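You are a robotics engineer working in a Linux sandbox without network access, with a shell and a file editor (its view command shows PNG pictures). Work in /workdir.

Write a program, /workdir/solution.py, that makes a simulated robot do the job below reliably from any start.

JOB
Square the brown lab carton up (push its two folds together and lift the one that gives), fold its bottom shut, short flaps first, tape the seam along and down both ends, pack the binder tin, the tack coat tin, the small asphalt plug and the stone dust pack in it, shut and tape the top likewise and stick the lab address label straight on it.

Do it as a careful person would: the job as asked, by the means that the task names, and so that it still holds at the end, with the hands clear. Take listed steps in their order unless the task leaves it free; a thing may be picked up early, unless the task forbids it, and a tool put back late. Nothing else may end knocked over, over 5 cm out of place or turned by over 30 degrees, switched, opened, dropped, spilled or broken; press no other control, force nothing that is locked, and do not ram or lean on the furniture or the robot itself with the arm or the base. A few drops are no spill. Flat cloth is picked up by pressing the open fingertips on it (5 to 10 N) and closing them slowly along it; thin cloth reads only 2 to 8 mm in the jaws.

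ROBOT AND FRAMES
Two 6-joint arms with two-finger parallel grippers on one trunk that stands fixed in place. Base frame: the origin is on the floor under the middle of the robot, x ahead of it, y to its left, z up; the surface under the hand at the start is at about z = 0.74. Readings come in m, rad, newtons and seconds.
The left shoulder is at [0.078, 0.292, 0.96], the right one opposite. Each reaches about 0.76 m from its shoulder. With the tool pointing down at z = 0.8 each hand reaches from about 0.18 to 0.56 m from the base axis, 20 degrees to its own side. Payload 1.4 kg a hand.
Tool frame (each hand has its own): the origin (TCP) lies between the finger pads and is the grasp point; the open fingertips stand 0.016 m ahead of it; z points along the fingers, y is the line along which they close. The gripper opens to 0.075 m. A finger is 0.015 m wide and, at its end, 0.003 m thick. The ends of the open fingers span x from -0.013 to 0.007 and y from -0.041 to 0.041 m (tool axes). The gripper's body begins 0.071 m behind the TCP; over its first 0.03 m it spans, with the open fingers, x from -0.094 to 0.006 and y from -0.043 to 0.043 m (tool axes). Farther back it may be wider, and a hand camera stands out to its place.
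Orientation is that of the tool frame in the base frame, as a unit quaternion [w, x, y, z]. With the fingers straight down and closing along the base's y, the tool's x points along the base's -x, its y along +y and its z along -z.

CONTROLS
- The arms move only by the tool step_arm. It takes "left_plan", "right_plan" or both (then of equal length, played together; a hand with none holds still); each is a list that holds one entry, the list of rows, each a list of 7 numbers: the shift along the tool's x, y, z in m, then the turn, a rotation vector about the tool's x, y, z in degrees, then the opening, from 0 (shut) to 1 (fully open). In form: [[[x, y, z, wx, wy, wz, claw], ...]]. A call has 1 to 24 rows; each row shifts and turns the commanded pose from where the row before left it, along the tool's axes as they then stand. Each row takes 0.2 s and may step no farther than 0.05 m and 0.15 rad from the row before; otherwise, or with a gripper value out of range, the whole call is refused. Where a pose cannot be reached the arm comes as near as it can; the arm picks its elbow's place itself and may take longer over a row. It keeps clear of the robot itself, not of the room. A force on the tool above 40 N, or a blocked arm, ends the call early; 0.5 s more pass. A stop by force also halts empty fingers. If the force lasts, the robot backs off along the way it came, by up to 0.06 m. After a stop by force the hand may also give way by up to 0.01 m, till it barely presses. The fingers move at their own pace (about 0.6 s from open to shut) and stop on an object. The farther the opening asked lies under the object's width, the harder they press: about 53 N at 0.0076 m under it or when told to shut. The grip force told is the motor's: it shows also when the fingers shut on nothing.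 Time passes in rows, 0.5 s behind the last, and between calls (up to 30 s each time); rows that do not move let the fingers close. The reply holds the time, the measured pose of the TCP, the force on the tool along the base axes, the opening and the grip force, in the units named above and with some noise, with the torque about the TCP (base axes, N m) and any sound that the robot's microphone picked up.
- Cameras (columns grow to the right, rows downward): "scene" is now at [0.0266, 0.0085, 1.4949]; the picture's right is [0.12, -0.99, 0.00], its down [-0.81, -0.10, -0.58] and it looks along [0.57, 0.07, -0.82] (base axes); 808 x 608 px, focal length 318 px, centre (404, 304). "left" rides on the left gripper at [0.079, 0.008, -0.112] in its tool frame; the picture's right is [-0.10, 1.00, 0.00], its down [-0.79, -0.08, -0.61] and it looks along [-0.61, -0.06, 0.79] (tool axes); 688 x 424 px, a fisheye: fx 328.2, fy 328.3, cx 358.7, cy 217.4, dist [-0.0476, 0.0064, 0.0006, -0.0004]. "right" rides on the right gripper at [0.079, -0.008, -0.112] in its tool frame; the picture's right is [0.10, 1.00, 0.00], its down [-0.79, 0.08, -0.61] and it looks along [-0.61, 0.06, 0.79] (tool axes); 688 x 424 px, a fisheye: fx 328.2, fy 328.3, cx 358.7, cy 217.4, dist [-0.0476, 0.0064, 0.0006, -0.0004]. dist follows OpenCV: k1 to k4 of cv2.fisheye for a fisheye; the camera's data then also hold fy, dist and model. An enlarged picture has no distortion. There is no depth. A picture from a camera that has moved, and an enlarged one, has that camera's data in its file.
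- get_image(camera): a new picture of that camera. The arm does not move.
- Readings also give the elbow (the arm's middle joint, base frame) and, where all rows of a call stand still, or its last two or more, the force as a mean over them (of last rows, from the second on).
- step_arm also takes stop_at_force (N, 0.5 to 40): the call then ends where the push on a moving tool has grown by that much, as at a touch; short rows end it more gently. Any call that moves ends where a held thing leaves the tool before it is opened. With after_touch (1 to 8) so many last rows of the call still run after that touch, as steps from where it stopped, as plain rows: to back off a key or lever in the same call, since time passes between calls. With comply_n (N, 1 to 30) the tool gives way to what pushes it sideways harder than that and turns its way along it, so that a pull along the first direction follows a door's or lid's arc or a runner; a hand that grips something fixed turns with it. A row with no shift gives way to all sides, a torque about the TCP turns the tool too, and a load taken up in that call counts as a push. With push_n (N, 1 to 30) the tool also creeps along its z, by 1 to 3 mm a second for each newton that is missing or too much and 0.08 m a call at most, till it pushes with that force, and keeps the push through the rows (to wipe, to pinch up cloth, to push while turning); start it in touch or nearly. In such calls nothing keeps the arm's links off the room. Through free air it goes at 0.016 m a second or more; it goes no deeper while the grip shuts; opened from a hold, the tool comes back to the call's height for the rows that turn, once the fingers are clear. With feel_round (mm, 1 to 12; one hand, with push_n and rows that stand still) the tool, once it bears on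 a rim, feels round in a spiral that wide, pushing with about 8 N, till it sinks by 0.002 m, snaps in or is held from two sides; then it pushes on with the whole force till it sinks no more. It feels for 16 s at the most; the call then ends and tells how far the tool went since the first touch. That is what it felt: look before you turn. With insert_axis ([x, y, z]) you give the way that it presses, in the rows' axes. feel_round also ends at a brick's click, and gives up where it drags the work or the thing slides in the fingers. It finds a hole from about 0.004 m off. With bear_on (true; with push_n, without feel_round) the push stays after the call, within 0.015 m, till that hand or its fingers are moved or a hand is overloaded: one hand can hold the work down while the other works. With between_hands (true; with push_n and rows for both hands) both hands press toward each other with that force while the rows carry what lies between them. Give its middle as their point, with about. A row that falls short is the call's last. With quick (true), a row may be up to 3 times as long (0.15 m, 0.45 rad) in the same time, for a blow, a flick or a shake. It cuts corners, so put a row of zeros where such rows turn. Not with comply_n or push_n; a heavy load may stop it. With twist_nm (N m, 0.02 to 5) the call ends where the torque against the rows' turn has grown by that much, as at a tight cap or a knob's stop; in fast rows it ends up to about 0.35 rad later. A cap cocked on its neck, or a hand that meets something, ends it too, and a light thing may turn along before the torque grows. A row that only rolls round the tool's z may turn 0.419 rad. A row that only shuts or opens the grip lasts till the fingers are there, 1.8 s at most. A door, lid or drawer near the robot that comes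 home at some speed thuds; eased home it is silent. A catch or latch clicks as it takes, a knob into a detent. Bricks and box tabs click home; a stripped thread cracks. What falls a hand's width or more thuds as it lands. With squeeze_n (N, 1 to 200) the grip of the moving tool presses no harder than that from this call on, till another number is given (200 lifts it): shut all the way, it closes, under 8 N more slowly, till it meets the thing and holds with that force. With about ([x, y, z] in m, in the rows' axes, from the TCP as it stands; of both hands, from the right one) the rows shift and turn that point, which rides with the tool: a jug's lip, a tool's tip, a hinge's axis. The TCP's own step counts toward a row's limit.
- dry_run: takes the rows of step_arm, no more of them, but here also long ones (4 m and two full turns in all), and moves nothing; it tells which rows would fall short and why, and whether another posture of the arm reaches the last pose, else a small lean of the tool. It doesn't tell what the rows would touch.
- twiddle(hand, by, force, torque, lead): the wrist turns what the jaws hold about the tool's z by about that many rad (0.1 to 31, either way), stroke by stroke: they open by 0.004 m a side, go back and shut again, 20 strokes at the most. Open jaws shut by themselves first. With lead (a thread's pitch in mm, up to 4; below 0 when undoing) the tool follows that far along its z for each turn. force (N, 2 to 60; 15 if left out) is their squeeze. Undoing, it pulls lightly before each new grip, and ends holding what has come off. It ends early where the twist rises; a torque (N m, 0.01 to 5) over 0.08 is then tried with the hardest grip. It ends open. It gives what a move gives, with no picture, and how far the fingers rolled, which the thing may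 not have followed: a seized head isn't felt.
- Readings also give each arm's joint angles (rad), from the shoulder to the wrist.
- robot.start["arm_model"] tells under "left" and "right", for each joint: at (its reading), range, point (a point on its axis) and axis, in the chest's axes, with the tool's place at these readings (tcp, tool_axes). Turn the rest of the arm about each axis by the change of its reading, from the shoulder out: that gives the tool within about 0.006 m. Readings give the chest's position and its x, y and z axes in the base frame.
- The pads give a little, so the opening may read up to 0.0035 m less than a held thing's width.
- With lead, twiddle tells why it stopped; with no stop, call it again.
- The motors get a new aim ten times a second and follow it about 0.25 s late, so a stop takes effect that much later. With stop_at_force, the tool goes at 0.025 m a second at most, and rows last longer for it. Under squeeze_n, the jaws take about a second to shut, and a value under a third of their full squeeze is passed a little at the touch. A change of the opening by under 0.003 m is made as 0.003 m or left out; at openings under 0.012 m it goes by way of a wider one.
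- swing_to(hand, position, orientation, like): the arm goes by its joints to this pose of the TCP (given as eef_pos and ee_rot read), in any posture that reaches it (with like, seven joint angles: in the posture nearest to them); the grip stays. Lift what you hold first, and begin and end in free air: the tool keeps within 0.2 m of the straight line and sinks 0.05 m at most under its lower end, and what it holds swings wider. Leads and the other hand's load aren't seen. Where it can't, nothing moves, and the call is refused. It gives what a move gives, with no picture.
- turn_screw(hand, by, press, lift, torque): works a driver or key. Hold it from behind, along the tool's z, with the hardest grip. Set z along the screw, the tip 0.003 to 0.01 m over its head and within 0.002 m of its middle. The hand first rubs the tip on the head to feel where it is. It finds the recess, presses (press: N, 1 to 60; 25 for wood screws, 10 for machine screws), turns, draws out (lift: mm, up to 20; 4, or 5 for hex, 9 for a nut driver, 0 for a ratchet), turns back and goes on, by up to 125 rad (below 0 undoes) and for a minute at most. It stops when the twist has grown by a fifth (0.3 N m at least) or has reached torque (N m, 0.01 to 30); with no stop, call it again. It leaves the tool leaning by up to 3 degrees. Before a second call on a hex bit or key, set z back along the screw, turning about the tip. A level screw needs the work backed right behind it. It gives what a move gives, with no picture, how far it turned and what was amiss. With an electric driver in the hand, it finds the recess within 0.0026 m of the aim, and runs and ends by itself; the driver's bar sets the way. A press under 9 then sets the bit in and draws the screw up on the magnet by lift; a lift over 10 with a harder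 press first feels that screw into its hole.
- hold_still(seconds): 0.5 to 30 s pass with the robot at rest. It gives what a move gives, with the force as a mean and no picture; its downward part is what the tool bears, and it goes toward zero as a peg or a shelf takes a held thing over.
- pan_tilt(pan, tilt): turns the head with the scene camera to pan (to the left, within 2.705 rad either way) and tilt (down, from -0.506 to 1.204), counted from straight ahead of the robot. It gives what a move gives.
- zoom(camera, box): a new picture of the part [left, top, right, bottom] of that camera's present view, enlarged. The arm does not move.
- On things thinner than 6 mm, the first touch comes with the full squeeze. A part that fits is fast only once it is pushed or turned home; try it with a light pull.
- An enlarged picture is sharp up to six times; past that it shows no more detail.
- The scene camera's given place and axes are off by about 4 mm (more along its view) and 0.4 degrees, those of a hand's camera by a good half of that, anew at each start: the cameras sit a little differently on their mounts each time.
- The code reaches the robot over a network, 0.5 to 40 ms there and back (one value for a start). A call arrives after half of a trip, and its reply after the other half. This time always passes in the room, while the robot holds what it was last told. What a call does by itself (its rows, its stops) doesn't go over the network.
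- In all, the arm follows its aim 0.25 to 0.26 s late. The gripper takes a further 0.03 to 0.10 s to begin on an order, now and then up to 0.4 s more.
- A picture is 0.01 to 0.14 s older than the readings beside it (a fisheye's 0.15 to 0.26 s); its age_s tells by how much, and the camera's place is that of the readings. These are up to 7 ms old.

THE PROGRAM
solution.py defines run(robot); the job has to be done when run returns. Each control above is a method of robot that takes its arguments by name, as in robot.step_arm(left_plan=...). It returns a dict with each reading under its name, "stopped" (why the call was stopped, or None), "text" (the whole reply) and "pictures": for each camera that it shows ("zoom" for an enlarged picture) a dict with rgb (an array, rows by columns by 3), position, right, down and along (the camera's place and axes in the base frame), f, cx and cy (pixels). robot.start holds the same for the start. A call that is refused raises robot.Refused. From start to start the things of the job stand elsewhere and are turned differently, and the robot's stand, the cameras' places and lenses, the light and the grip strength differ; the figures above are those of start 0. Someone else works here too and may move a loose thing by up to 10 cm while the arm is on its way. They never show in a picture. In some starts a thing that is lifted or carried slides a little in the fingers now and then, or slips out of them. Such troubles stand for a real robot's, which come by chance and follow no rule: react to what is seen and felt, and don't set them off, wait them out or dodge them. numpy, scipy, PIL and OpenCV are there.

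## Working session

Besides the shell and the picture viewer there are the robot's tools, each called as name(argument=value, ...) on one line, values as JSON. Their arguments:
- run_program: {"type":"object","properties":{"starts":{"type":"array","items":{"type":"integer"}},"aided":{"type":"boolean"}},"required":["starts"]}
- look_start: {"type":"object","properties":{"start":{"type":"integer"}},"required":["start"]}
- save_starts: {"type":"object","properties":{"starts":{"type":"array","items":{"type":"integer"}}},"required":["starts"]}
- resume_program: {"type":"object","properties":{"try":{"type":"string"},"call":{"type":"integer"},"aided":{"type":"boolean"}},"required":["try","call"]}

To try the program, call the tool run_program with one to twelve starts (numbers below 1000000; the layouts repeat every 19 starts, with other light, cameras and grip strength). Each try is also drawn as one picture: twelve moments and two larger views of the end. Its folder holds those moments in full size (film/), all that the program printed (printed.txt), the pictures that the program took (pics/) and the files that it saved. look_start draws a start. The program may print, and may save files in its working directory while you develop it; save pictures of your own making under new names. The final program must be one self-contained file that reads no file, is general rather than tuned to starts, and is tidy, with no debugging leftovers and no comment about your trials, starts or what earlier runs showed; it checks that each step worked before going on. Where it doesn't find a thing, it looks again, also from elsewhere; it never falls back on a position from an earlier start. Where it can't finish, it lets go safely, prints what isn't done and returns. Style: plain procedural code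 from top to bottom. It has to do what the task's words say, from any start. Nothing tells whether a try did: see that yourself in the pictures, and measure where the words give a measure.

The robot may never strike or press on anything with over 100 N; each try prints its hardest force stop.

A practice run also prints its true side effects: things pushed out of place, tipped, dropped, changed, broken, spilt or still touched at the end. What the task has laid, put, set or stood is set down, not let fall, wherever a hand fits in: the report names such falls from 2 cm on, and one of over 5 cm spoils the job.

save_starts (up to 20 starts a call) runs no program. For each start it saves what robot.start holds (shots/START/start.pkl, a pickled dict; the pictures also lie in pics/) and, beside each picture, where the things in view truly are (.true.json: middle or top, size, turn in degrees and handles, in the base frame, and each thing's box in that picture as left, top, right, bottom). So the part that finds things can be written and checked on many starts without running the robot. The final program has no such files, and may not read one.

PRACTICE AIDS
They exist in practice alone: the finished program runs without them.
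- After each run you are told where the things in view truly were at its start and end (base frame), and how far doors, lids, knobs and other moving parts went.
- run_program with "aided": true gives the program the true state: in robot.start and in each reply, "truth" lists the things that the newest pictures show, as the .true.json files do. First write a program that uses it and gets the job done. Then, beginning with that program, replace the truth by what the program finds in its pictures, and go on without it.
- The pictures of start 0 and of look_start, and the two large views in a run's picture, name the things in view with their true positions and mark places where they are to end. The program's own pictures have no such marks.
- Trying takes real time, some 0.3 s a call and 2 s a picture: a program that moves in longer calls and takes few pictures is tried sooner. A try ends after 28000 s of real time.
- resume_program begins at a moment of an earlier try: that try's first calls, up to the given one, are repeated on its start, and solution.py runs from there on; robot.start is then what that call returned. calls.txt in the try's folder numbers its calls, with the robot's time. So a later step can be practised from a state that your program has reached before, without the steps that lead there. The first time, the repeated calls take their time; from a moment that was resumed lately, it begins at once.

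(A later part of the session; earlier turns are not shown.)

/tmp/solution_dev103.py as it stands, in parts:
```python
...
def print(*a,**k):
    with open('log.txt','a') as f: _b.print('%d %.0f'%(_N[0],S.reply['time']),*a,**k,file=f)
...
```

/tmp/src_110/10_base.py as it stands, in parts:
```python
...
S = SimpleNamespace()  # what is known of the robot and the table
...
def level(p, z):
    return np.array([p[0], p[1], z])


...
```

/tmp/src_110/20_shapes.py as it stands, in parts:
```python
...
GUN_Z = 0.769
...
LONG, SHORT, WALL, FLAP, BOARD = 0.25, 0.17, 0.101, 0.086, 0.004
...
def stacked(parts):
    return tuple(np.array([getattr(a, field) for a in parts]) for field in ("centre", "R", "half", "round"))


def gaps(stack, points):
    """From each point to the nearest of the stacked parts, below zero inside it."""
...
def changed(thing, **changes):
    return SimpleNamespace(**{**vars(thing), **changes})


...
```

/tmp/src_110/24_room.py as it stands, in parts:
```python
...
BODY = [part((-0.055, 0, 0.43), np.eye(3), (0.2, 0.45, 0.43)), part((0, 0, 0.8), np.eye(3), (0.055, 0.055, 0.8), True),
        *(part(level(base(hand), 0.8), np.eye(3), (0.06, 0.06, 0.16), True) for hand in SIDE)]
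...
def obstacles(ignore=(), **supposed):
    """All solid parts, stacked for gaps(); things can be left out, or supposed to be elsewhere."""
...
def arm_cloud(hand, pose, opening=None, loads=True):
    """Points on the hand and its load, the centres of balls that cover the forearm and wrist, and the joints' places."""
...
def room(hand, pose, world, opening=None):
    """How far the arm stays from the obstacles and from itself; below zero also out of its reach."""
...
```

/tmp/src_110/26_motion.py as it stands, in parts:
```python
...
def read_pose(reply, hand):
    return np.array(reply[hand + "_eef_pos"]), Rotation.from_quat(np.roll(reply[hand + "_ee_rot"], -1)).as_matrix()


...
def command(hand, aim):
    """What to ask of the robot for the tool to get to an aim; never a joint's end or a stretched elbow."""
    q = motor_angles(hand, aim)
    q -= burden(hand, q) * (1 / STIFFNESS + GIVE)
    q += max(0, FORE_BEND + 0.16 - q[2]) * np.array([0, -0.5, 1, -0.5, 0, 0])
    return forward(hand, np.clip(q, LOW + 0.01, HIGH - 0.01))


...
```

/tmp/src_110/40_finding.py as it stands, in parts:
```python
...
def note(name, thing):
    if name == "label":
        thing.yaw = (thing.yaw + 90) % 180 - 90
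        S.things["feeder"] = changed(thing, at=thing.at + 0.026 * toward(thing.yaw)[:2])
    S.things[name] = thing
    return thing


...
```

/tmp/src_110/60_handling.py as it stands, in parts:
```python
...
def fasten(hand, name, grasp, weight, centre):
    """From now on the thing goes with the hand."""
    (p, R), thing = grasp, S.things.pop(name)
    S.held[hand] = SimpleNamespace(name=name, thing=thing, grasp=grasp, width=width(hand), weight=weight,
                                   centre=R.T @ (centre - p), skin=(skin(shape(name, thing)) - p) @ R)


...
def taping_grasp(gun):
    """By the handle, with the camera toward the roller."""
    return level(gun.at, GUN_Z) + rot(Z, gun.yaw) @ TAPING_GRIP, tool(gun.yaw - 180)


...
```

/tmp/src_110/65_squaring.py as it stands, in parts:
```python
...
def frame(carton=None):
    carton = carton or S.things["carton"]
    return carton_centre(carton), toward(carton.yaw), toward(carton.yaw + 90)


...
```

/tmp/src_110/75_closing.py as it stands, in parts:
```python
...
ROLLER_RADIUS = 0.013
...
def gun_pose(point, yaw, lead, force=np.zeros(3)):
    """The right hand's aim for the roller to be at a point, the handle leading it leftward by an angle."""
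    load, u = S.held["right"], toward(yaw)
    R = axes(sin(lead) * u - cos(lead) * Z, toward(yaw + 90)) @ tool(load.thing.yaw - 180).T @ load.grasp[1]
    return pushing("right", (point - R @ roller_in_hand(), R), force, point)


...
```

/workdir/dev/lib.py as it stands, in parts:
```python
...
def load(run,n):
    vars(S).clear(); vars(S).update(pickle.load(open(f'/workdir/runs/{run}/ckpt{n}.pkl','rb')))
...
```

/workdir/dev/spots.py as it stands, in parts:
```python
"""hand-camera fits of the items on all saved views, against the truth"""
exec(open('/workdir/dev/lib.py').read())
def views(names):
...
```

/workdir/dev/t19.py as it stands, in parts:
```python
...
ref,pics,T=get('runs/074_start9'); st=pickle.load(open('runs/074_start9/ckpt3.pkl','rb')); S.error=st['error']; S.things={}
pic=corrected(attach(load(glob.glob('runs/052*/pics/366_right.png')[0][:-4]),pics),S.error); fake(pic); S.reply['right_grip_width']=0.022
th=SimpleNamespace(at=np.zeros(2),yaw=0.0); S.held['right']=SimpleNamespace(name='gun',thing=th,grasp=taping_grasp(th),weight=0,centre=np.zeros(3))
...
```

```bash
cd /workdir; cat > /tmp/t1.py <<'EOF'
exec(open('/workdir/dev/lib.py').read())
load('103_start218',19); S.failures=0
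gun=S.things['gun']; S.reply={'right_grip_width':0.022}
fasten('right','gun',taping_grasp(gun),4.9,level(gun.at,GUN_Z)); S.claw['right']=0.0
for x in (0.39,0.41,0.43):
  carton=note('carton',changed(S.things['carton'],at=np.array([x,-0.15]),yaw=-90.0)); centre,u,v=frame()
  top, wall = WALL / 2 + BOARD + ROLLER_RADIUS, LONG / 2 + BOARD + ROLLER_RADIUS
  for lead,drop in ((85,0),(92,0),(98,0),(85,7),(92,7),(85,14)):
    out=[]
    for al,h,f in((-0.152,top-0.043,0),(-wall,top-0.076,1),(-0.165,top-0.08,0)):
        g=gun_pose(centre+al*u+h*Z,-90,lead-drop*(h<top-0.05))
        pts,links,j=arm_cloud('right',g); d=gaps(stacked(BODY),links)-0.036
        c=arm_cloud('right',command('right',g)); d2=gaps(stacked(BODY),c[1])-0.036
        out.append('%3.0f/%3.0f k%d'%(d.min()*1000,d2.min()*1000,d.argmin()))
    print(x,lead,drop,out,'wrist',j[3],'elbow',j[2],'room %.0f'%(1000*room('right',g,obstacles(['carton']))))
EOF
python3 /tmp/t1.py; grep -h "tape the left wall" runs/10[03]*/log.txt | awk '{print $8,$9,$10,$11,$12,$13}' | sort | uniq -c | sort -rn | head -20; grep -l "forearm on" runs/*/log.txt runs/*/printed.txt
```

```text
0.39 85 0 [' 19/ 26 k6', '  8/ 13 k5', '  3/ 11 k5'] wrist [0.2   0.181 0.833] elbow [ 0.139 -0.027  0.961] room 3
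0.39 92 0 ['  7/ 14 k5', ' -3/  2 k4', '-15/ -7 k3'] wrist [0.2   0.186 0.804] elbow [ 0.138 -0.031  0.917] room -15
0.39 98 0 [' -3/  3 k4', '-13/ -7 k3', '-38/-20 k1'] wrist [0.199 0.184 0.78 ] elbow [ 0.134 -0.043  0.868] room -30
0.39 85 7 [' 19/ 26 k6', ' 18/ 23 k6', ' 15/ 23 k6'] wrist [0.2   0.173 0.862] elbow [ 0.14  -0.03   0.998] room 15
0.39 92 7 ['  7/ 14 k5', '  8/ 13 k5', '  3/ 11 k5'] wrist [0.2   0.181 0.833] elbow [ 0.139 -0.027  0.961] room 3
0.39 85 14 [' 19/ 26 k6', ' 27/ 38 k7', ' 26/ 37 k7'] wrist [0.199 0.161 0.889] elbow [ 0.139 -0.038  1.032] room 26
0.41 85 0 [' 33/ 42 k6', ' 21/ 28 k5', ' 13/ 22 k4'] wrist [0.218 0.182 0.833] elbow [ 0.148 -0.03   0.95 ] room 13
0.41 92 0 [' 20/ 28 k5', '  9/ 15 k4', '-16/ -0 k1'] wrist [0.218 0.187 0.804] elbow [ 0.145 -0.039  0.89 ] room -30
0.41 98 0 ['  8/ 15 k3', ' -3/  2 k2', '-28/-12 k1'] wrist [0.215 0.18  0.782] elbow [ 0.142 -0.045  0.869] room -30
0.41 85 7 [' 33/ 42 k6', ' 32/ 39 k6', ' 29/ 38 k5'] wrist [0.217 0.174 0.862] elbow [ 0.149 -0.032  0.99 ] room 27
0.41 92 7 [' 20/ 28 k5', ' 21/ 28 k5', ' 13/ 22 k4'] wrist [0.218 0.182 0.833] elbow [ 0.148 -0.03   0.95 ] room 13
0.41 85 14 [' 33/ 42 k6', ' 42/ 52 k7', ' 42/ 51 k7'] wrist [0.217 0.162 0.889] elbow [ 0.149 -0.039  1.025] room 27
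0.43 85 0 [' 46/ 57 k5', ' 33/ 41 k4', ' 19/ 29 k3'] wrist [0.236 0.183 0.833] elbow [ 0.157 -0.034  0.935] room 14
0.43 92 0 [' 30/ 40 k4', ' 17/ 25 k3', '-14/  8 k1'] wrist [0.234 0.182 0.806] elbow [ 0.152 -0.044  0.881] room -30
0.43 98 0 [' 14/ 22 k3', '  1/  7 k2', '-25/ -2 k0'] wrist [0.231 0.175 0.784] elbow [ 0.151 -0.048  0.87 ] room -30
0.43 85 7 [' 46/ 57 k5', ' 47/ 55 k6', ' 41/ 51 k5'] wrist [0.235 0.175 0.862] elbow [ 0.158 -0.034  0.98 ] room 27
0.43 92 7 [' 30/ 40 k4', ' 33/ 41 k4', ' 19/ 29 k3'] wrist [0.236 0.183 0.833] elbow [ 0.157 -0.034  0.935] room 14
0.43 85 14 [' 46/ 57 k5', ' 59/ 67 k7', ' 56/ 67 k6'] wrist [0.235 0.163 0.889] elbow [ 0.158 -0.04   1.017] room 27
      2 [7 85 -0.02 -0.012 -20] 26
      2 [14 85 -0.02 0.035 -20] 16
      2 [0 92 -0.02 -0.012 -10] 29
      1 [7 85 0 0.035 -20] 26
      1 [7 85 -0.02 0.035 -20] 34
      1 [7 85 -0.02 0.035 -10] 27
      1 [7 85 -0.02 0.035 -10] 26
      1 [7 85 -0.02 0.035 -10] 25
      1 [7 85 -0.02 -0.012 -20] 29
      1 [7 85 -0.02 -0.012 -20] 27
      1 [14 85 0 0.035 -20] 15
      1 [14 85 -0.02 0.035 -20] 19
      1 [14 85 -0.02 0.035 -20] 18
      1 [14 85 -0.02 0.035 -20] 15
      1 [0 98 0 -0.035 -10] 29
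      1 [0 92 0 -0.035 -20] 33
      1 [0 92 0 -0.035 -20] 31
      1 [0 92 0 -0.035 -20] 30
      1 [0 92 0 -0.035 -20] 28
      1 [0 92 -0.02 -0.012 -20] 32
runs/086_start148/log.txt
runs/089_start164/log.txt
runs/089_start167/log.txt
runs/090_start167/log.txt
runs/110_start256/printed.txt
```

```bash
cd /workdir; cat > /tmp/t2.py <<'EOF'
exec(open('/workdir/dev/lib.py').read())
import json
load('103_start218',19)
s=pickle.load(open('shots/0/start.pkl','rb')); p,R=read_pose(s,'right'); d=s['pictures']['right']
C=np.column_stack([d['right'],d['down'],d['along']]); mount=R.T@(np.array(d['position'])-p),R.T@C
for st in (256,247,248,250,251,252,253,255,257,258):
  out=[]
  for f in sorted(glob.glob(f'runs/110_start{st}/pics/*_right.json')):
    d=json.load(open(f)); C=np.column_stack([d['right'],d['down'],d['along']]); R=C@mount[1].T; p=np.array(d['position'])-R@mount[0]
    if p[1]>0.12 and R[0,2]>0.9 and p[2]<0.9:
        pts,links,j=arm_cloud('right',(p,R),0.022,False); g=gaps(stacked(BODY),links)-0.036
        out.append('%s p%s x%s elbow z %.3f gap %.0f'%(f[-14:-11],p,R[:,0].round(2),j[2][2],g.min()*1000))
  print(st,' | '.join(out))
EOF
python3 /tmp/t2.py
```

```text
256 
247 
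248 674 p[0.412 0.202 0.9  ] x[-0.09 -0.99 -0.08] elbow z 0.993 gap 55
250 
251 
252 
253 
255 
257 690 p[0.422 0.202 0.899] x[-0.01 -0.99 -0.11] elbow z 1.009 gap 60
258 704 p[0.416 0.198 0.885] x[-0.06 -1.   -0.04] elbow z 0.985 gap 43
```

```bash
cd /workdir; wc -l src/*.py; cat src/60_handling.py
```

```text
   222 src/10_base.py
   137 src/20_shapes.py
   128 src/24_room.py
   170 src/26_motion.py
   183 src/30_pictures.py
   255 src/40_finding.py
   139 src/50_calibrate.py
   237 src/60_handling.py
   156 src/65_squaring.py
   130 src/70_turning.py
   216 src/75_closing.py
   205 src/80_packing.py
   154 src/85_label.py
    59 src/90_run.py
  2391 total
# ---------------------------------------------------------------- taking and putting down

HOVER = 0.07


def carried(grasp, thing, target):
    """The hand's pose when the thing that it grasps has got to a target."""
    turn = rot(Z, target.yaw - thing.yaw)
    return level(target.at, 0) + turn @ (grasp[0] - level(thing.at, 0)), turn @ grasp[1]


def above(pose, height):
    return moved(pose, height * (Z - pose[1][:, 2]) / 2)


def access(hand, pose, world, opening):
    """The room at a pose and above it. A nearly stretched arm counts as cramped, since it moves and feels poorly."""
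    stops = pose, eased(hand, above(pose, HOVER))
    bends = (inverse(hand, (p - S.error[hand][6:9], R))[2] - FORE_BEND for p, R in stops)
    yield from (np.interp(bend, (0, 0.3, 0.34, 0.6, 1.6), (-0.02, 0, 0.005, 0.008, 0.04)) for bend in bends)
    yield from (room(hand, stop, world, opening) for stop in stops)


def choose(options, measure, what, enough=0.012, least=0.0):
    option, free = roomiest(options, measure, enough)
    if free < least:
        raise Trouble(f"there is no room to {what}")
    return option


def spot(hand, name):
    """Check with the hand's camera that a thing is still in its place; gives that place more exactly."""
    known = S.things[name]
    wait(0.5)
    picture = photo(hand)
    if seen := refine(name, picture, known):
        if name in ITEMS:  # a slanting view tells their distance poorly
            sight = unit(level(seen.at, LOOKS[name].z) - picture.position)
            away = unit(sight[:2])
            seen.at -= ramp(-sight[2], 0.7, 0.45) * np.clip((seen.at - known.at[:2]) @ away, -0.035, 0.035) * away
        turn = (seen.yaw - known.yaw + 90) % 180 - 90
        if apart(note(name, changed(seen, yaw=known.yaw + turn)).at, known.at) < 0.025 and abs(turn) < 20:
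            return S.things[name]
    raise Trouble(f"the {name} is no longer where it was")


def fasten(hand, name, grasp, weight, centre):
    """From now on the thing goes with the hand."""
    (p, R), thing = grasp, S.things.pop(name)
    S.held[hand] = SimpleNamespace(name=name, thing=thing, grasp=grasp, width=width(hand), weight=weight,
                                   centre=R.T @ (centre - p), skin=(skin(shape(name, thing)) - p) @ R)


def check_load(hand):
    load = S.held[hand]
    if load and abs(width(hand) - load.width) > 0.006:
        S.held[hand], S.things[load.name] = None, changed(load.thing, at=pose(hand)[0][:2])
        raise Trouble(f"the {load.name} slipped out of the fingers")


def take(hand, name, grasp, opening, sizes, weight, squeeze):
    travel({hand: above(grasp, HOVER)}, opening)
    known, seen = S.things[name], spot(hand, name)
    grasp = carried(grasp, known, seen)
    move({hand: [above(grasp, 0.04)]}, 0.012)
    settle({hand: above(grasp, 0.04)}, 0.002)
    shift(hand, grasp[0] - above(grasp, 0.04)[0], 0.006)
    settle({hand: grasp})
    grip(hand, 0.0, squeeze_n=squeeze)
    wait(0.8)
    if min(abs(width(hand) - size) for size in sizes) > 0.006:
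        grip(hand, opening)
        raise Trouble(f"the {name} was not gripped")
    fasten(hand, name, grasp, weight, level(seen.at, grasp[0][2]) + 0.01 * toward(seen.yaw) * (name == "gun"))
    S.held[hand].opening = opening


def lift(hand):
    move({hand: [above(S.held[hand].grasp, 0.04)]}, 0.006)
    check_load(hand)


def lower(hand, goal, opening):
    """Set the load down and let go of it."""
    check_load(hand)
    move({hand: [moved(goal, 0.012 * Z)]})
    if S.held[hand].name in ITEMS:  # the gun may hang nose down and touch the table early
        settle({hand: moved(goal, 0.012 * Z)}, 0.002)
    shift(hand, -0.015 * Z, 0.004)
    check_load(hand)
    S.held[hand].weight = 0.0
    play({hand: [S.aim[hand]] * 2})
    grip(hand, opening)
    S.held[hand] = None


def put_down(hand, target):
    load = S.held[hand]
    goal = carried(load.grasp, load.thing, target)
    travel({hand: above(goal, 0.04)})
    lower(hand, goal, load.opening)
    S.things[load.name] = target
    move({hand: [above(S.aim[hand], HOVER)]}, 0.015)


def withdraw():
    """Back out of whatever the hands were doing, and put back what they hold."""
    for hand in sorted(SIDE, key=lambda hand: bool(S.held[hand])):
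        here, world = pose(hand), obstacles()
        free = room(hand, here, world)
        if free < 0.02 and apart(here[0], PARK[hand][0]) > 0.05:
            ways = (0.08 * Z, -0.08 * here[1][:, 2], 0.05 * (Z + SIDE[hand] * Y), 0.06 * SIDE[hand] * Y)
            out, _ = roomiest([eased(hand, moved(here, way)) for way in ways],
                              lambda end: (room(hand, between(here, end, s / 6), world) - free for s in range(2, 7)), -0.003)
            move({hand: [here, out]})
        if S.held[OTHER[hand]]:
            park(hand)
    for hand, load in S.held.items():
        if load and load.name != "label":
            check_load(hand)
            put_down(hand, load.thing)
    park()


def let_go():
    """At the very end: what a hand still holds is set down where it is, and the arms go clear."""
    for hand, load in S.held.items():
        if load and load.name != "label":
            with suppress(Trouble):
                move({hand: [(level(S.aim[hand][0], load.grasp[0][2] - 0.005), S.aim[hand][1])]}, 0.005, stop_at_force=15)
            S.held[hand] = None
            grip(hand, OPEN)
            shift(hand, HOVER * Z)
    park()


# ---------------------------------------------------------------- the tape gun's places

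GUN_OPENING = 0.05
TAPING_GRIP = np.array([-0.055, -0.018, 0.003])


def moving_grasps(gun):
    """By the handle, with the camera toward its end."""
    return [(level(gun.at, GUN_Z) + rot(Z, gun.yaw) @ [along, -0.018, 0.003], tool(gun.yaw, pitch))
            for pitch, along in product((0, 12, -12), (-0.075, -0.06))]


def taping_grasp(gun):
    """By the handle, with the camera toward the roller."""
    return level(gun.at, GUN_Z) + rot(Z, gun.yaw) @ TAPING_GRIP, tool(gun.yaw - 180)


def regauge_gun(on_table=False):
    """The gun may slide and swivel in the fingers; the dark ring on its roll tells the hand's camera how it lies
    in them. While it is still flat on the table, its depth in the fingers is fitted in place of the swivel."""
    load, picture, (p, R) = S.held["right"], photo("right"), pose("right")
    if on_table:
        load.grasp = load.grasp[0], load.grasp[1] @ turned(rotvec(load.grasp[1].T @ R) * Y)
    spokes, radii = np.array([toward(angle) for angle in range(110, 251, 4)]), np.arange(0.02, 0.052, 0.0001)
    red = cv2.GaussianBlur(picture.rgb[..., 0].astype(np.float32), (0, 0), 0.8)

    def grasp(n):
        turn = load.grasp[1] @ rot(Y, 0 if on_table else n[2] / 0.0016)
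        return load.grasp[0] + turn @ [n[0], n[1], n[2] * on_table], turn

    def ring(n):
        turn, flat = R @ grasp(n)[1].T, rot(Z, load.thing.yaw)
        return p + turn @ (level(load.thing.at, GUN_Z) + flat @ (GUN_HUB + 0.026 * Z) - grasp(n)[0]), turn @ flat

    def misses(n):
        centre, face = ring(n)
        return np.linalg.norm(meet(picture, sights, centre, face[:, 2]) - centre, axis=1) - GUN_RING

    numbers = np.zeros(3)
    for _ in range(2):
        centre, face = ring(numbers)
        points = centre + (radii[:, None] * spokes[:, None]) @ face.T
        values = sample(picture, red, points)
        dips = np.minimum(values[:, :-50], values[:, 50:]) / (values[:, 25:-25] + 10)
        sights = (points[np.arange(len(spokes)), 25 + dips.argmax(1)] - picture.position)[dips.max(1) > 1.3]
        fit = len(sights) > 15 and least_squares(misses, numbers, loss="soft_l1", f_scale=0.0002, x_scale=0.001)
        if not fit or np.median(np.abs(fit.fun)) > 0.0005:
            raise Trouble("the gun does not lie right in the fingers")
        numbers = fit.x
    load.grasp = grasp(numbers)


def take_gun(grasp):
    take("right", "gun", grasp, GUN_OPENING, [0.022], 4.9, 200)


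def move_gun(targets, for_taping):
    """Carry the gun to the first of some places that has room."""
    gun, here = S.things["gun"], obstacles()

    def measures(option):
        target, grasp = option
        yield from access("right", grasp, here, GUN_OPENING)
        yield spacing("gun", target) - 0.02 * for_taping
        there = obstacles(gun=target)
        yield from access("right", carried(grasp, gun, target), there, GUN_OPENING)
        if for_taping:
            yield from access("right", taping_grasp(target), there, GUN_OPENING)

    grasps = sorted(moving_grasps(gun), key=lambda grasp: -min(0.012, *access("right", grasp, here, GUN_OPENING)))
    enough = min(0.012, *access("right", grasps[0], here, GUN_OPENING)) - 0.002
    target, grasp = choose(product(targets, grasps[:3]), measures, "put the gun down", enough)
    take_gun(grasp)
    lift("right")
    if S.gun_home is None:
        S.gun_home = S.held["right"].thing
    put_down("right", target)
    if apart(locate("gun").at, target.at) > 0.025:
        raise Trouble("the gun is not where it was put")


def stage_gun():
    """Out of the carton's way, and turned so that it can be taken for taping."""
    locate("gun")
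    front, _, right, _ = S.table
    stages = [SimpleNamespace(at=(base("right") + reach * toward(azimuth))[:2], yaw=azimuth + turn)
              for reach, azimuth, turn in product((0.3, 0.34, 0.38, 0.42), range(-75, 0, 8), (95, 80, 110))]
    hubs = [(stage, stage.at + (rot(Z, stage.yaw) @ GUN_HUB)[:2]) for stage in stages]
    move_gun([stage for stage, (x, y) in sorted(hubs, key=lambda pair: max(pair[1][1], -0.58))
              if x > front + 0.075 and y > right + 0.075], True)


def return_gun():
    """The carton makes way first."""
    home = stacked(shape("gun", S.gun_home))
    bring_carton(lambda carton: [place for y in (-0.04, 0.02) for place in places(carton, work_places(carton)[0].at[0], y)
                                 if gaps(home, skin(shape("carton", place))).min() > 0.05], 0.03)
    locate("gun")
    move_gun([changed(S.gun_home, at=S.gun_home.at + (dx, dy)) for dx, dy in product((0, 0.02, -0.02), (0, -0.02, 0.02))], False)
```

```bash
cd /workdir; cat src/80_packing.py src/90_run.py
```

```text
# ---------------------------------------------------------------- packing

SLOTS = {"binder tin": (1, None), PACK: (-1, None),  # two stacks that the short flaps can swing past:
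         "tack coat tin": (1, "binder tin"), "small asphalt plug": (-1, PACK)}  # the side, and what lies under
SNUG = 0.008


def item_width(name):
    return 2 * ITEMS[name][1][1]


def item_grasps(hand, name, item, pitches=(0, 15, 25, 35, 43, 50, 55, 60)):
    """Ways to grip a thing by its sides, the plainest first unless it keeps failing. Flat sides turn into line with the fingers."""
    radial, flat = heading(item.at - base(hand)[:2]), name == PACK or tilt_of(item) == 90
    along = (item.yaw - radial + 90) % 180 - 90
    offs = along + np.array([0, -180 * np.sign(along), 12, -12]) if flat else (0, 30, -30, 60, -60, 90, -90)
    for off, pitch in product(np.roll(offs, -(S.failures // 2)), pitches):
        R = tool(radial + off, pitch)
        beyond = (0.004 if name == PACK else 0.014) * np.interp(pitch, (10, 40, 55, 60), (0, 1, 1, 0.5))
        height = np.interp(pitch, (35, 55, 60), (0.012, 0.024, 0.028))
        yield tip_at(level(item.at, TABLE + height) + beyond * toward(radial + off), R)


def best_grasp(name, item, world):
    """A hand and its grasp, and the room that they have."""
    hands = sorted(SIDE, key=lambda hand: apart(base(hand), item.at))
    return roomiest([(hand, grasp) for hand in hands for grasp in item_grasps(hand, name, item)],
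                    lambda option: access(*option, world, OPEN), SNUG)


def off_body(hand, pose):
    """How far the commanded hand stays from the robot's body. The robot refuses to come very near it."""
    return gaps(stacked(BODY), arm_cloud(hand, command(hand, pose), OPEN)[0]).min()


def packing_grasp(name, item, world):
    """The right hand's grasp from straight above, and its room."""
    def measures(grasp):
        yield from access("right", grasp, world, OPEN)
        yield off_body("right", grasp) - 0.018
    return roomiest(item_grasps("right", name, item, [0]), measures, 2 * SNUG)


def stand_up(hand, slant=50):
    """The hand holds a thing by its top and base. Set down on its edge at a slant, it tips back upright."""
    load, world = S.held[hand], obstacles(["table"])
    _, radius, half = ITEMS[load.name][1]
    middle = load.grasp[1].T @ (level(load.thing.at, TABLE + radius) - load.grasp[0])
    top = load.grasp[1].T @ rot(Z, load.thing.yaw) @ rot(X, tilt_of(load.thing)) @ Z

    def goal(target, roll):
        R = tool(target.yaw - 90, slant, roll)
        return level(target.at, TABLE + radius * cos(slant) + half * sin(slant)) - R @ middle, R

    def measures(option):
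        yield spacing(load.name, option[0]) - 0.04
        yield from access(hand, goal(*option), world, OPEN)

    spots = [(base(hand) + reach * toward(azimuth))[:2] for reach, azimuth in product((0.42, 0.47, 0.52), range(-40, 41, 5))]
    options = [(SimpleNamespace(at=spot, yaw=heading(spot - base(hand)[:2]) + 90), roll)
               for spot in sorted(spots, key=lambda spot: apart(spot, load.thing.at)) for roll in (90, -90)
               if all(on_table(spot + [[-0.08], [0.08]])) and (tool(0, slant, roll) @ top)[2] > -0.7]
    target, roll = choose(options, measures, f"stand the {load.name} up")
    travel({hand: above(goal(target, roll), HOVER)})
    lower(hand, goal(target, roll), 2 * half + 0.01)
    S.things[load.name] = target
    shift(hand, -HOVER * S.aim[hand][1][:, 2], 0.005)


def take_item(hand, name, grasp):
    """After a mishap the thing may lie on its side, which its width in the fingers tells."""
    tipped = S.failures or tilt_of(S.things[name]) == 90
    take(hand, name, grasp, OPEN, 2 * np.array(ITEMS[name][1][1:3 if tipped else 2]), 1.2, 18)
    lift(hand)
    if S.held[hand].width < item_width(name) - 0.006:
        stand_up(hand)
        raise Trouble(f"the {name} lay on its side and has been stood up")


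def drag_item(name):
    """With a fingertip on its top, slide a thing to where it can be gripped. Tells whether there was room for that."""
    item, world = S.things[name], obstacles([name])
    hand = nearer_hand(item.at)
    radial, top = heading(item.at - base(hand)[:2]), TABLE + 2 * ITEMS[name][1][2]
    crowded = min(0.002, spacing(name, item) - SNUG - 0.002)

    def finger(at, beyond, R):
        return tip_at(level(at, top) + beyond * toward(radial), R)

    def measures(option):
        way, *style = option
        for share in (0, 1, 0.25, 0.5, 0.75):
            yield from access(hand, finger(item.at + share * way, *style), world, 0.0)
            yield spacing(name, changed(item, at=item.at + share * way)) - crowded
        yield best_grasp(name, changed(item, at=item.at + way), world)[1]

    ways = [length * toward(radial + 180 + turn)[:2] for length, turn in product((0.06, 0.1, 0.15), (0, 30, -30, 60, -60, 90, -90))]
    slants = [tool(radial, pitch, roll) for pitch, roll in product((32, 38, 20), (90, -90, 110, -110))]  # a flatter tip slips
    (way, *style), free = roomiest(product(ways, (0.006, -0.002, -0.009, -0.015), slants), measures, 0.005)
    if free < 0:
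        return False
    travel({hand: above(finger(item.at, *style), HOVER)}, 0.0)
    start = finger(spot(hand, name).at, *style)
    move({hand: [moved(start, 0.012 * Z)]})
    settle({hand: moved(start, 0.012 * Z)}, 0.002)
    move({hand: [pushing(hand, moved(start, share * level(way, 0)), -6 * Z) for share in (0, 0.5, 1.15)]}, 0.005)
    note(name, changed(item, at=item.at + way))
    move({hand: [moved(start, level(way, 0.01)), above(moved(start, level(way, 0)), HOVER)]}, 0.015)
    return True


def move_item(name, spots, suits):
    """Carry a thing to the first free spot that suits."""
    for _ in range(3):
        item, world = S.things[name], obstacles([name])
        (hand, grasp), free = best_grasp(name, item, world)
        if free > 0.004 or not drag_item(name):
            break
        locate(name)
    else:
        raise Trouble(f"the {name} does not slide")
    if free < -0.005:
        raise Trouble(f"the {name} is out of reach")

    def measures(target):
        yield spacing(name, target) - 0.025
        yield from access(hand, carried(grasp, item, target), world, OPEN)
        yield off_body(hand, carried(grasp, item, target)) - 0.015
        yield suits(target)

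    swing = heading(item.at - base(hand)[:2])
    target = choose((changed(item, at=spot, yaw=item.yaw + heading(spot - base(hand)[:2]) - swing + turn)
                     for spot, turn in product(np.array(spots), (0, 30, -30, 60, -60))),
                    measures, f"put the {name} down", SNUG)
    take_item(hand, name, grasp)
    put_down(hand, target)


def keep_in_reach(name):
    """Move a thing aside if the carton is going to stand too close in front of it."""
    standing = changed(work_places(S.things["carton"])[0], stance="upright")
    worlds = [obstacles([name, "table"], carton=changed(standing, at=standing.at + (0.015, dy))) for dy in (-0.025, 0.025)]

    def suits(item):
        clear = gaps(stacked(shape("carton", standing)), skin(shape(name, item))).min() - 0.05
        return min(clear, *(best_grasp(name, item, world)[1] for world in worlds))

    if suits(locate(name)) < 0.004 and -0.3 < S.things[name].at[1] < 0.2:
        spots = product(np.arange(0.5, 0.66, 0.05), np.r_[-0.55:-0.36:0.06, 0.16:0.5:0.06])
        move_item(name, sorted(spots, key=lambda spot: apart(spot, S.things[name].at)), suits)


def way_in(name):
    """The hand's poses from over the carton down to a thing's place in it, leaning away from the long wall."""
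    (centre, u, v), (side, under), half = frame(), SLOTS[name], ITEMS[name][1]
    lean, across = (15, 0.038) if side > 0 else (7, 0.032)  # the wrist's housing has to clear the far flap
    R = rot(u, side * lean) @ tool(heading(u) + 180)
    rest = BOARD + 0.002 + (2 * ITEMS[under][1][2] if under else 0) + half[2] + half[1] * sin(lean)
    return [tip_at(level(centre + side * share * across * v, TABLE + height) + 0.006 * R[:, 2], R)
            for share, height in ((0.53, 0.245), (0.66, 0.17), (0.9, 0.115), (1, rest + 0.035), (1, rest))]


def gone_in(name):
    """Whether a thing has left the fingers over the carton and is not to be seen beside it."""
    centre, u, v = frame()
    way = level(S.things[name].at - centre[:2], 0) if name in S.things else np.zeros(3)
    if abs(way @ u) > LONG / 2 or abs(way @ v) > SHORT / 2:
        return False
    S.things.pop(name, None)
    if thing := seen_from_head(name, search(name, S.overview)):
        note(name, thing)
    return not thing


def pack(name):
    """The right hand takes a thing from straight above; one that lies too far for that is brought nearer first."""
    bring_carton(work_places)
    if gone_in(name):
        return
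    for needed in (0.01, 0.005, 0.003):
        item, world = locate(name), obstacles([name, "table"])
        grasp, free = packing_grasp(name, item, world)
        if free > needed:
            break
        spots = product(np.arange(max(0.24, S.table[0] + 0.05), 0.53, 0.03), np.r_[-0.5:-0.33:0.04, 0.055:0.2:0.015])
        move_item(name, sorted(spots, key=lambda spot: abs(apart(spot, base("right")) - 0.4) + 0.1 * apart(spot, item.at)),
                  lambda target: packing_grasp(name, target, world)[1] / 2)
    else:
        raise Trouble(f"the {name} can't be taken from above")
    carton = see_carton()
    take_item("right", name, grasp)
    over, *down, goal = way_in(name)
    travel({"right": over})
    check_load("right")
    for stop in down:
        move({"right": [stop]}, 0.012)
        settle({"right": stop}, 0.002)
    lower("right", goal, item_width(name) + 0.008)
    move({"right": down[-1:]}, 0.006)
    move({"right": [*down[-2::-1], over]}, 0.015)
    park()
    if apart(see_carton().at, carton.at) > 0.02:
        raise Trouble("the carton has moved under the hand")


# ---------------------------------------------------------------- the job

def begin(robot):
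    vars(S).clear()
    S.robot, S.reply, S.heard, S.failures = robot, robot.start, "", 0
    S.things, S.gun_home, S.pinches = {}, None, []
    S.error = {"scene": np.zeros(6), "left": np.zeros(15), "right": np.zeros(15)}
    S.grey = {camera: np.full(3, 140.0) for camera in S.error}
    S.held, S.claw, S.sent, S.aim = dict.fromkeys(SIDE), dict.fromkeys(SIDE, OPEN), {}, {}
    take_stock()
    ask("pan_tilt", pan=0.0, tilt=1.05)


def attempt(step, *arguments):
    """Try a step until it works, eight times at most."""
    for S.failures in range(8):
        try:
            step(*arguments)
            return True
        except (Trouble, S.robot.Refused) as trouble:
            print(f"{step.__name__}: {trouble}")
        for _ in range(3):
            try:
                withdraw()
                break
            except (Trouble, S.robot.Refused) as trouble:
                print(f"withdraw: {trouble}")
    return False


STEPS = [("look at the table", look_round),
         ("calibrate the arms", calibrate),
         ("find the things", find_things),
         ("move the tape gun aside", stage_gun),
         ("slide the flat carton into place", drag_flat_carton),
         *((f"keep the {name} within reach", keep_in_reach, name) for name in ITEMS),
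         ("square the carton up", square_carton),
         ("stand it bottom up", turn_carton, "on flaps"),
         ("fold its bottom shut", fold_flaps),
         ("tape its bottom", tape_seam),
         ("turn it over", turn_carton, "upright"),
         *((f"pack the {name}", pack, name) for name in SLOTS),
         ("fold its top shut", fold_flaps),
         ("tape its top", tape_seam),
         ("stick the label on it", stick_label),
         ("put the tape gun back", return_gun)]


def run(robot):
    begin(robot)
    undone = [what for what, *_ in STEPS]
    for what, step, *arguments in STEPS:
        if attempt(step, *arguments):
            undone.remove(what)
        elif step is not stick_label:
            break
    attempt(let_go)
    if undone:
        print("Not done:", "; ".join(undone))
```

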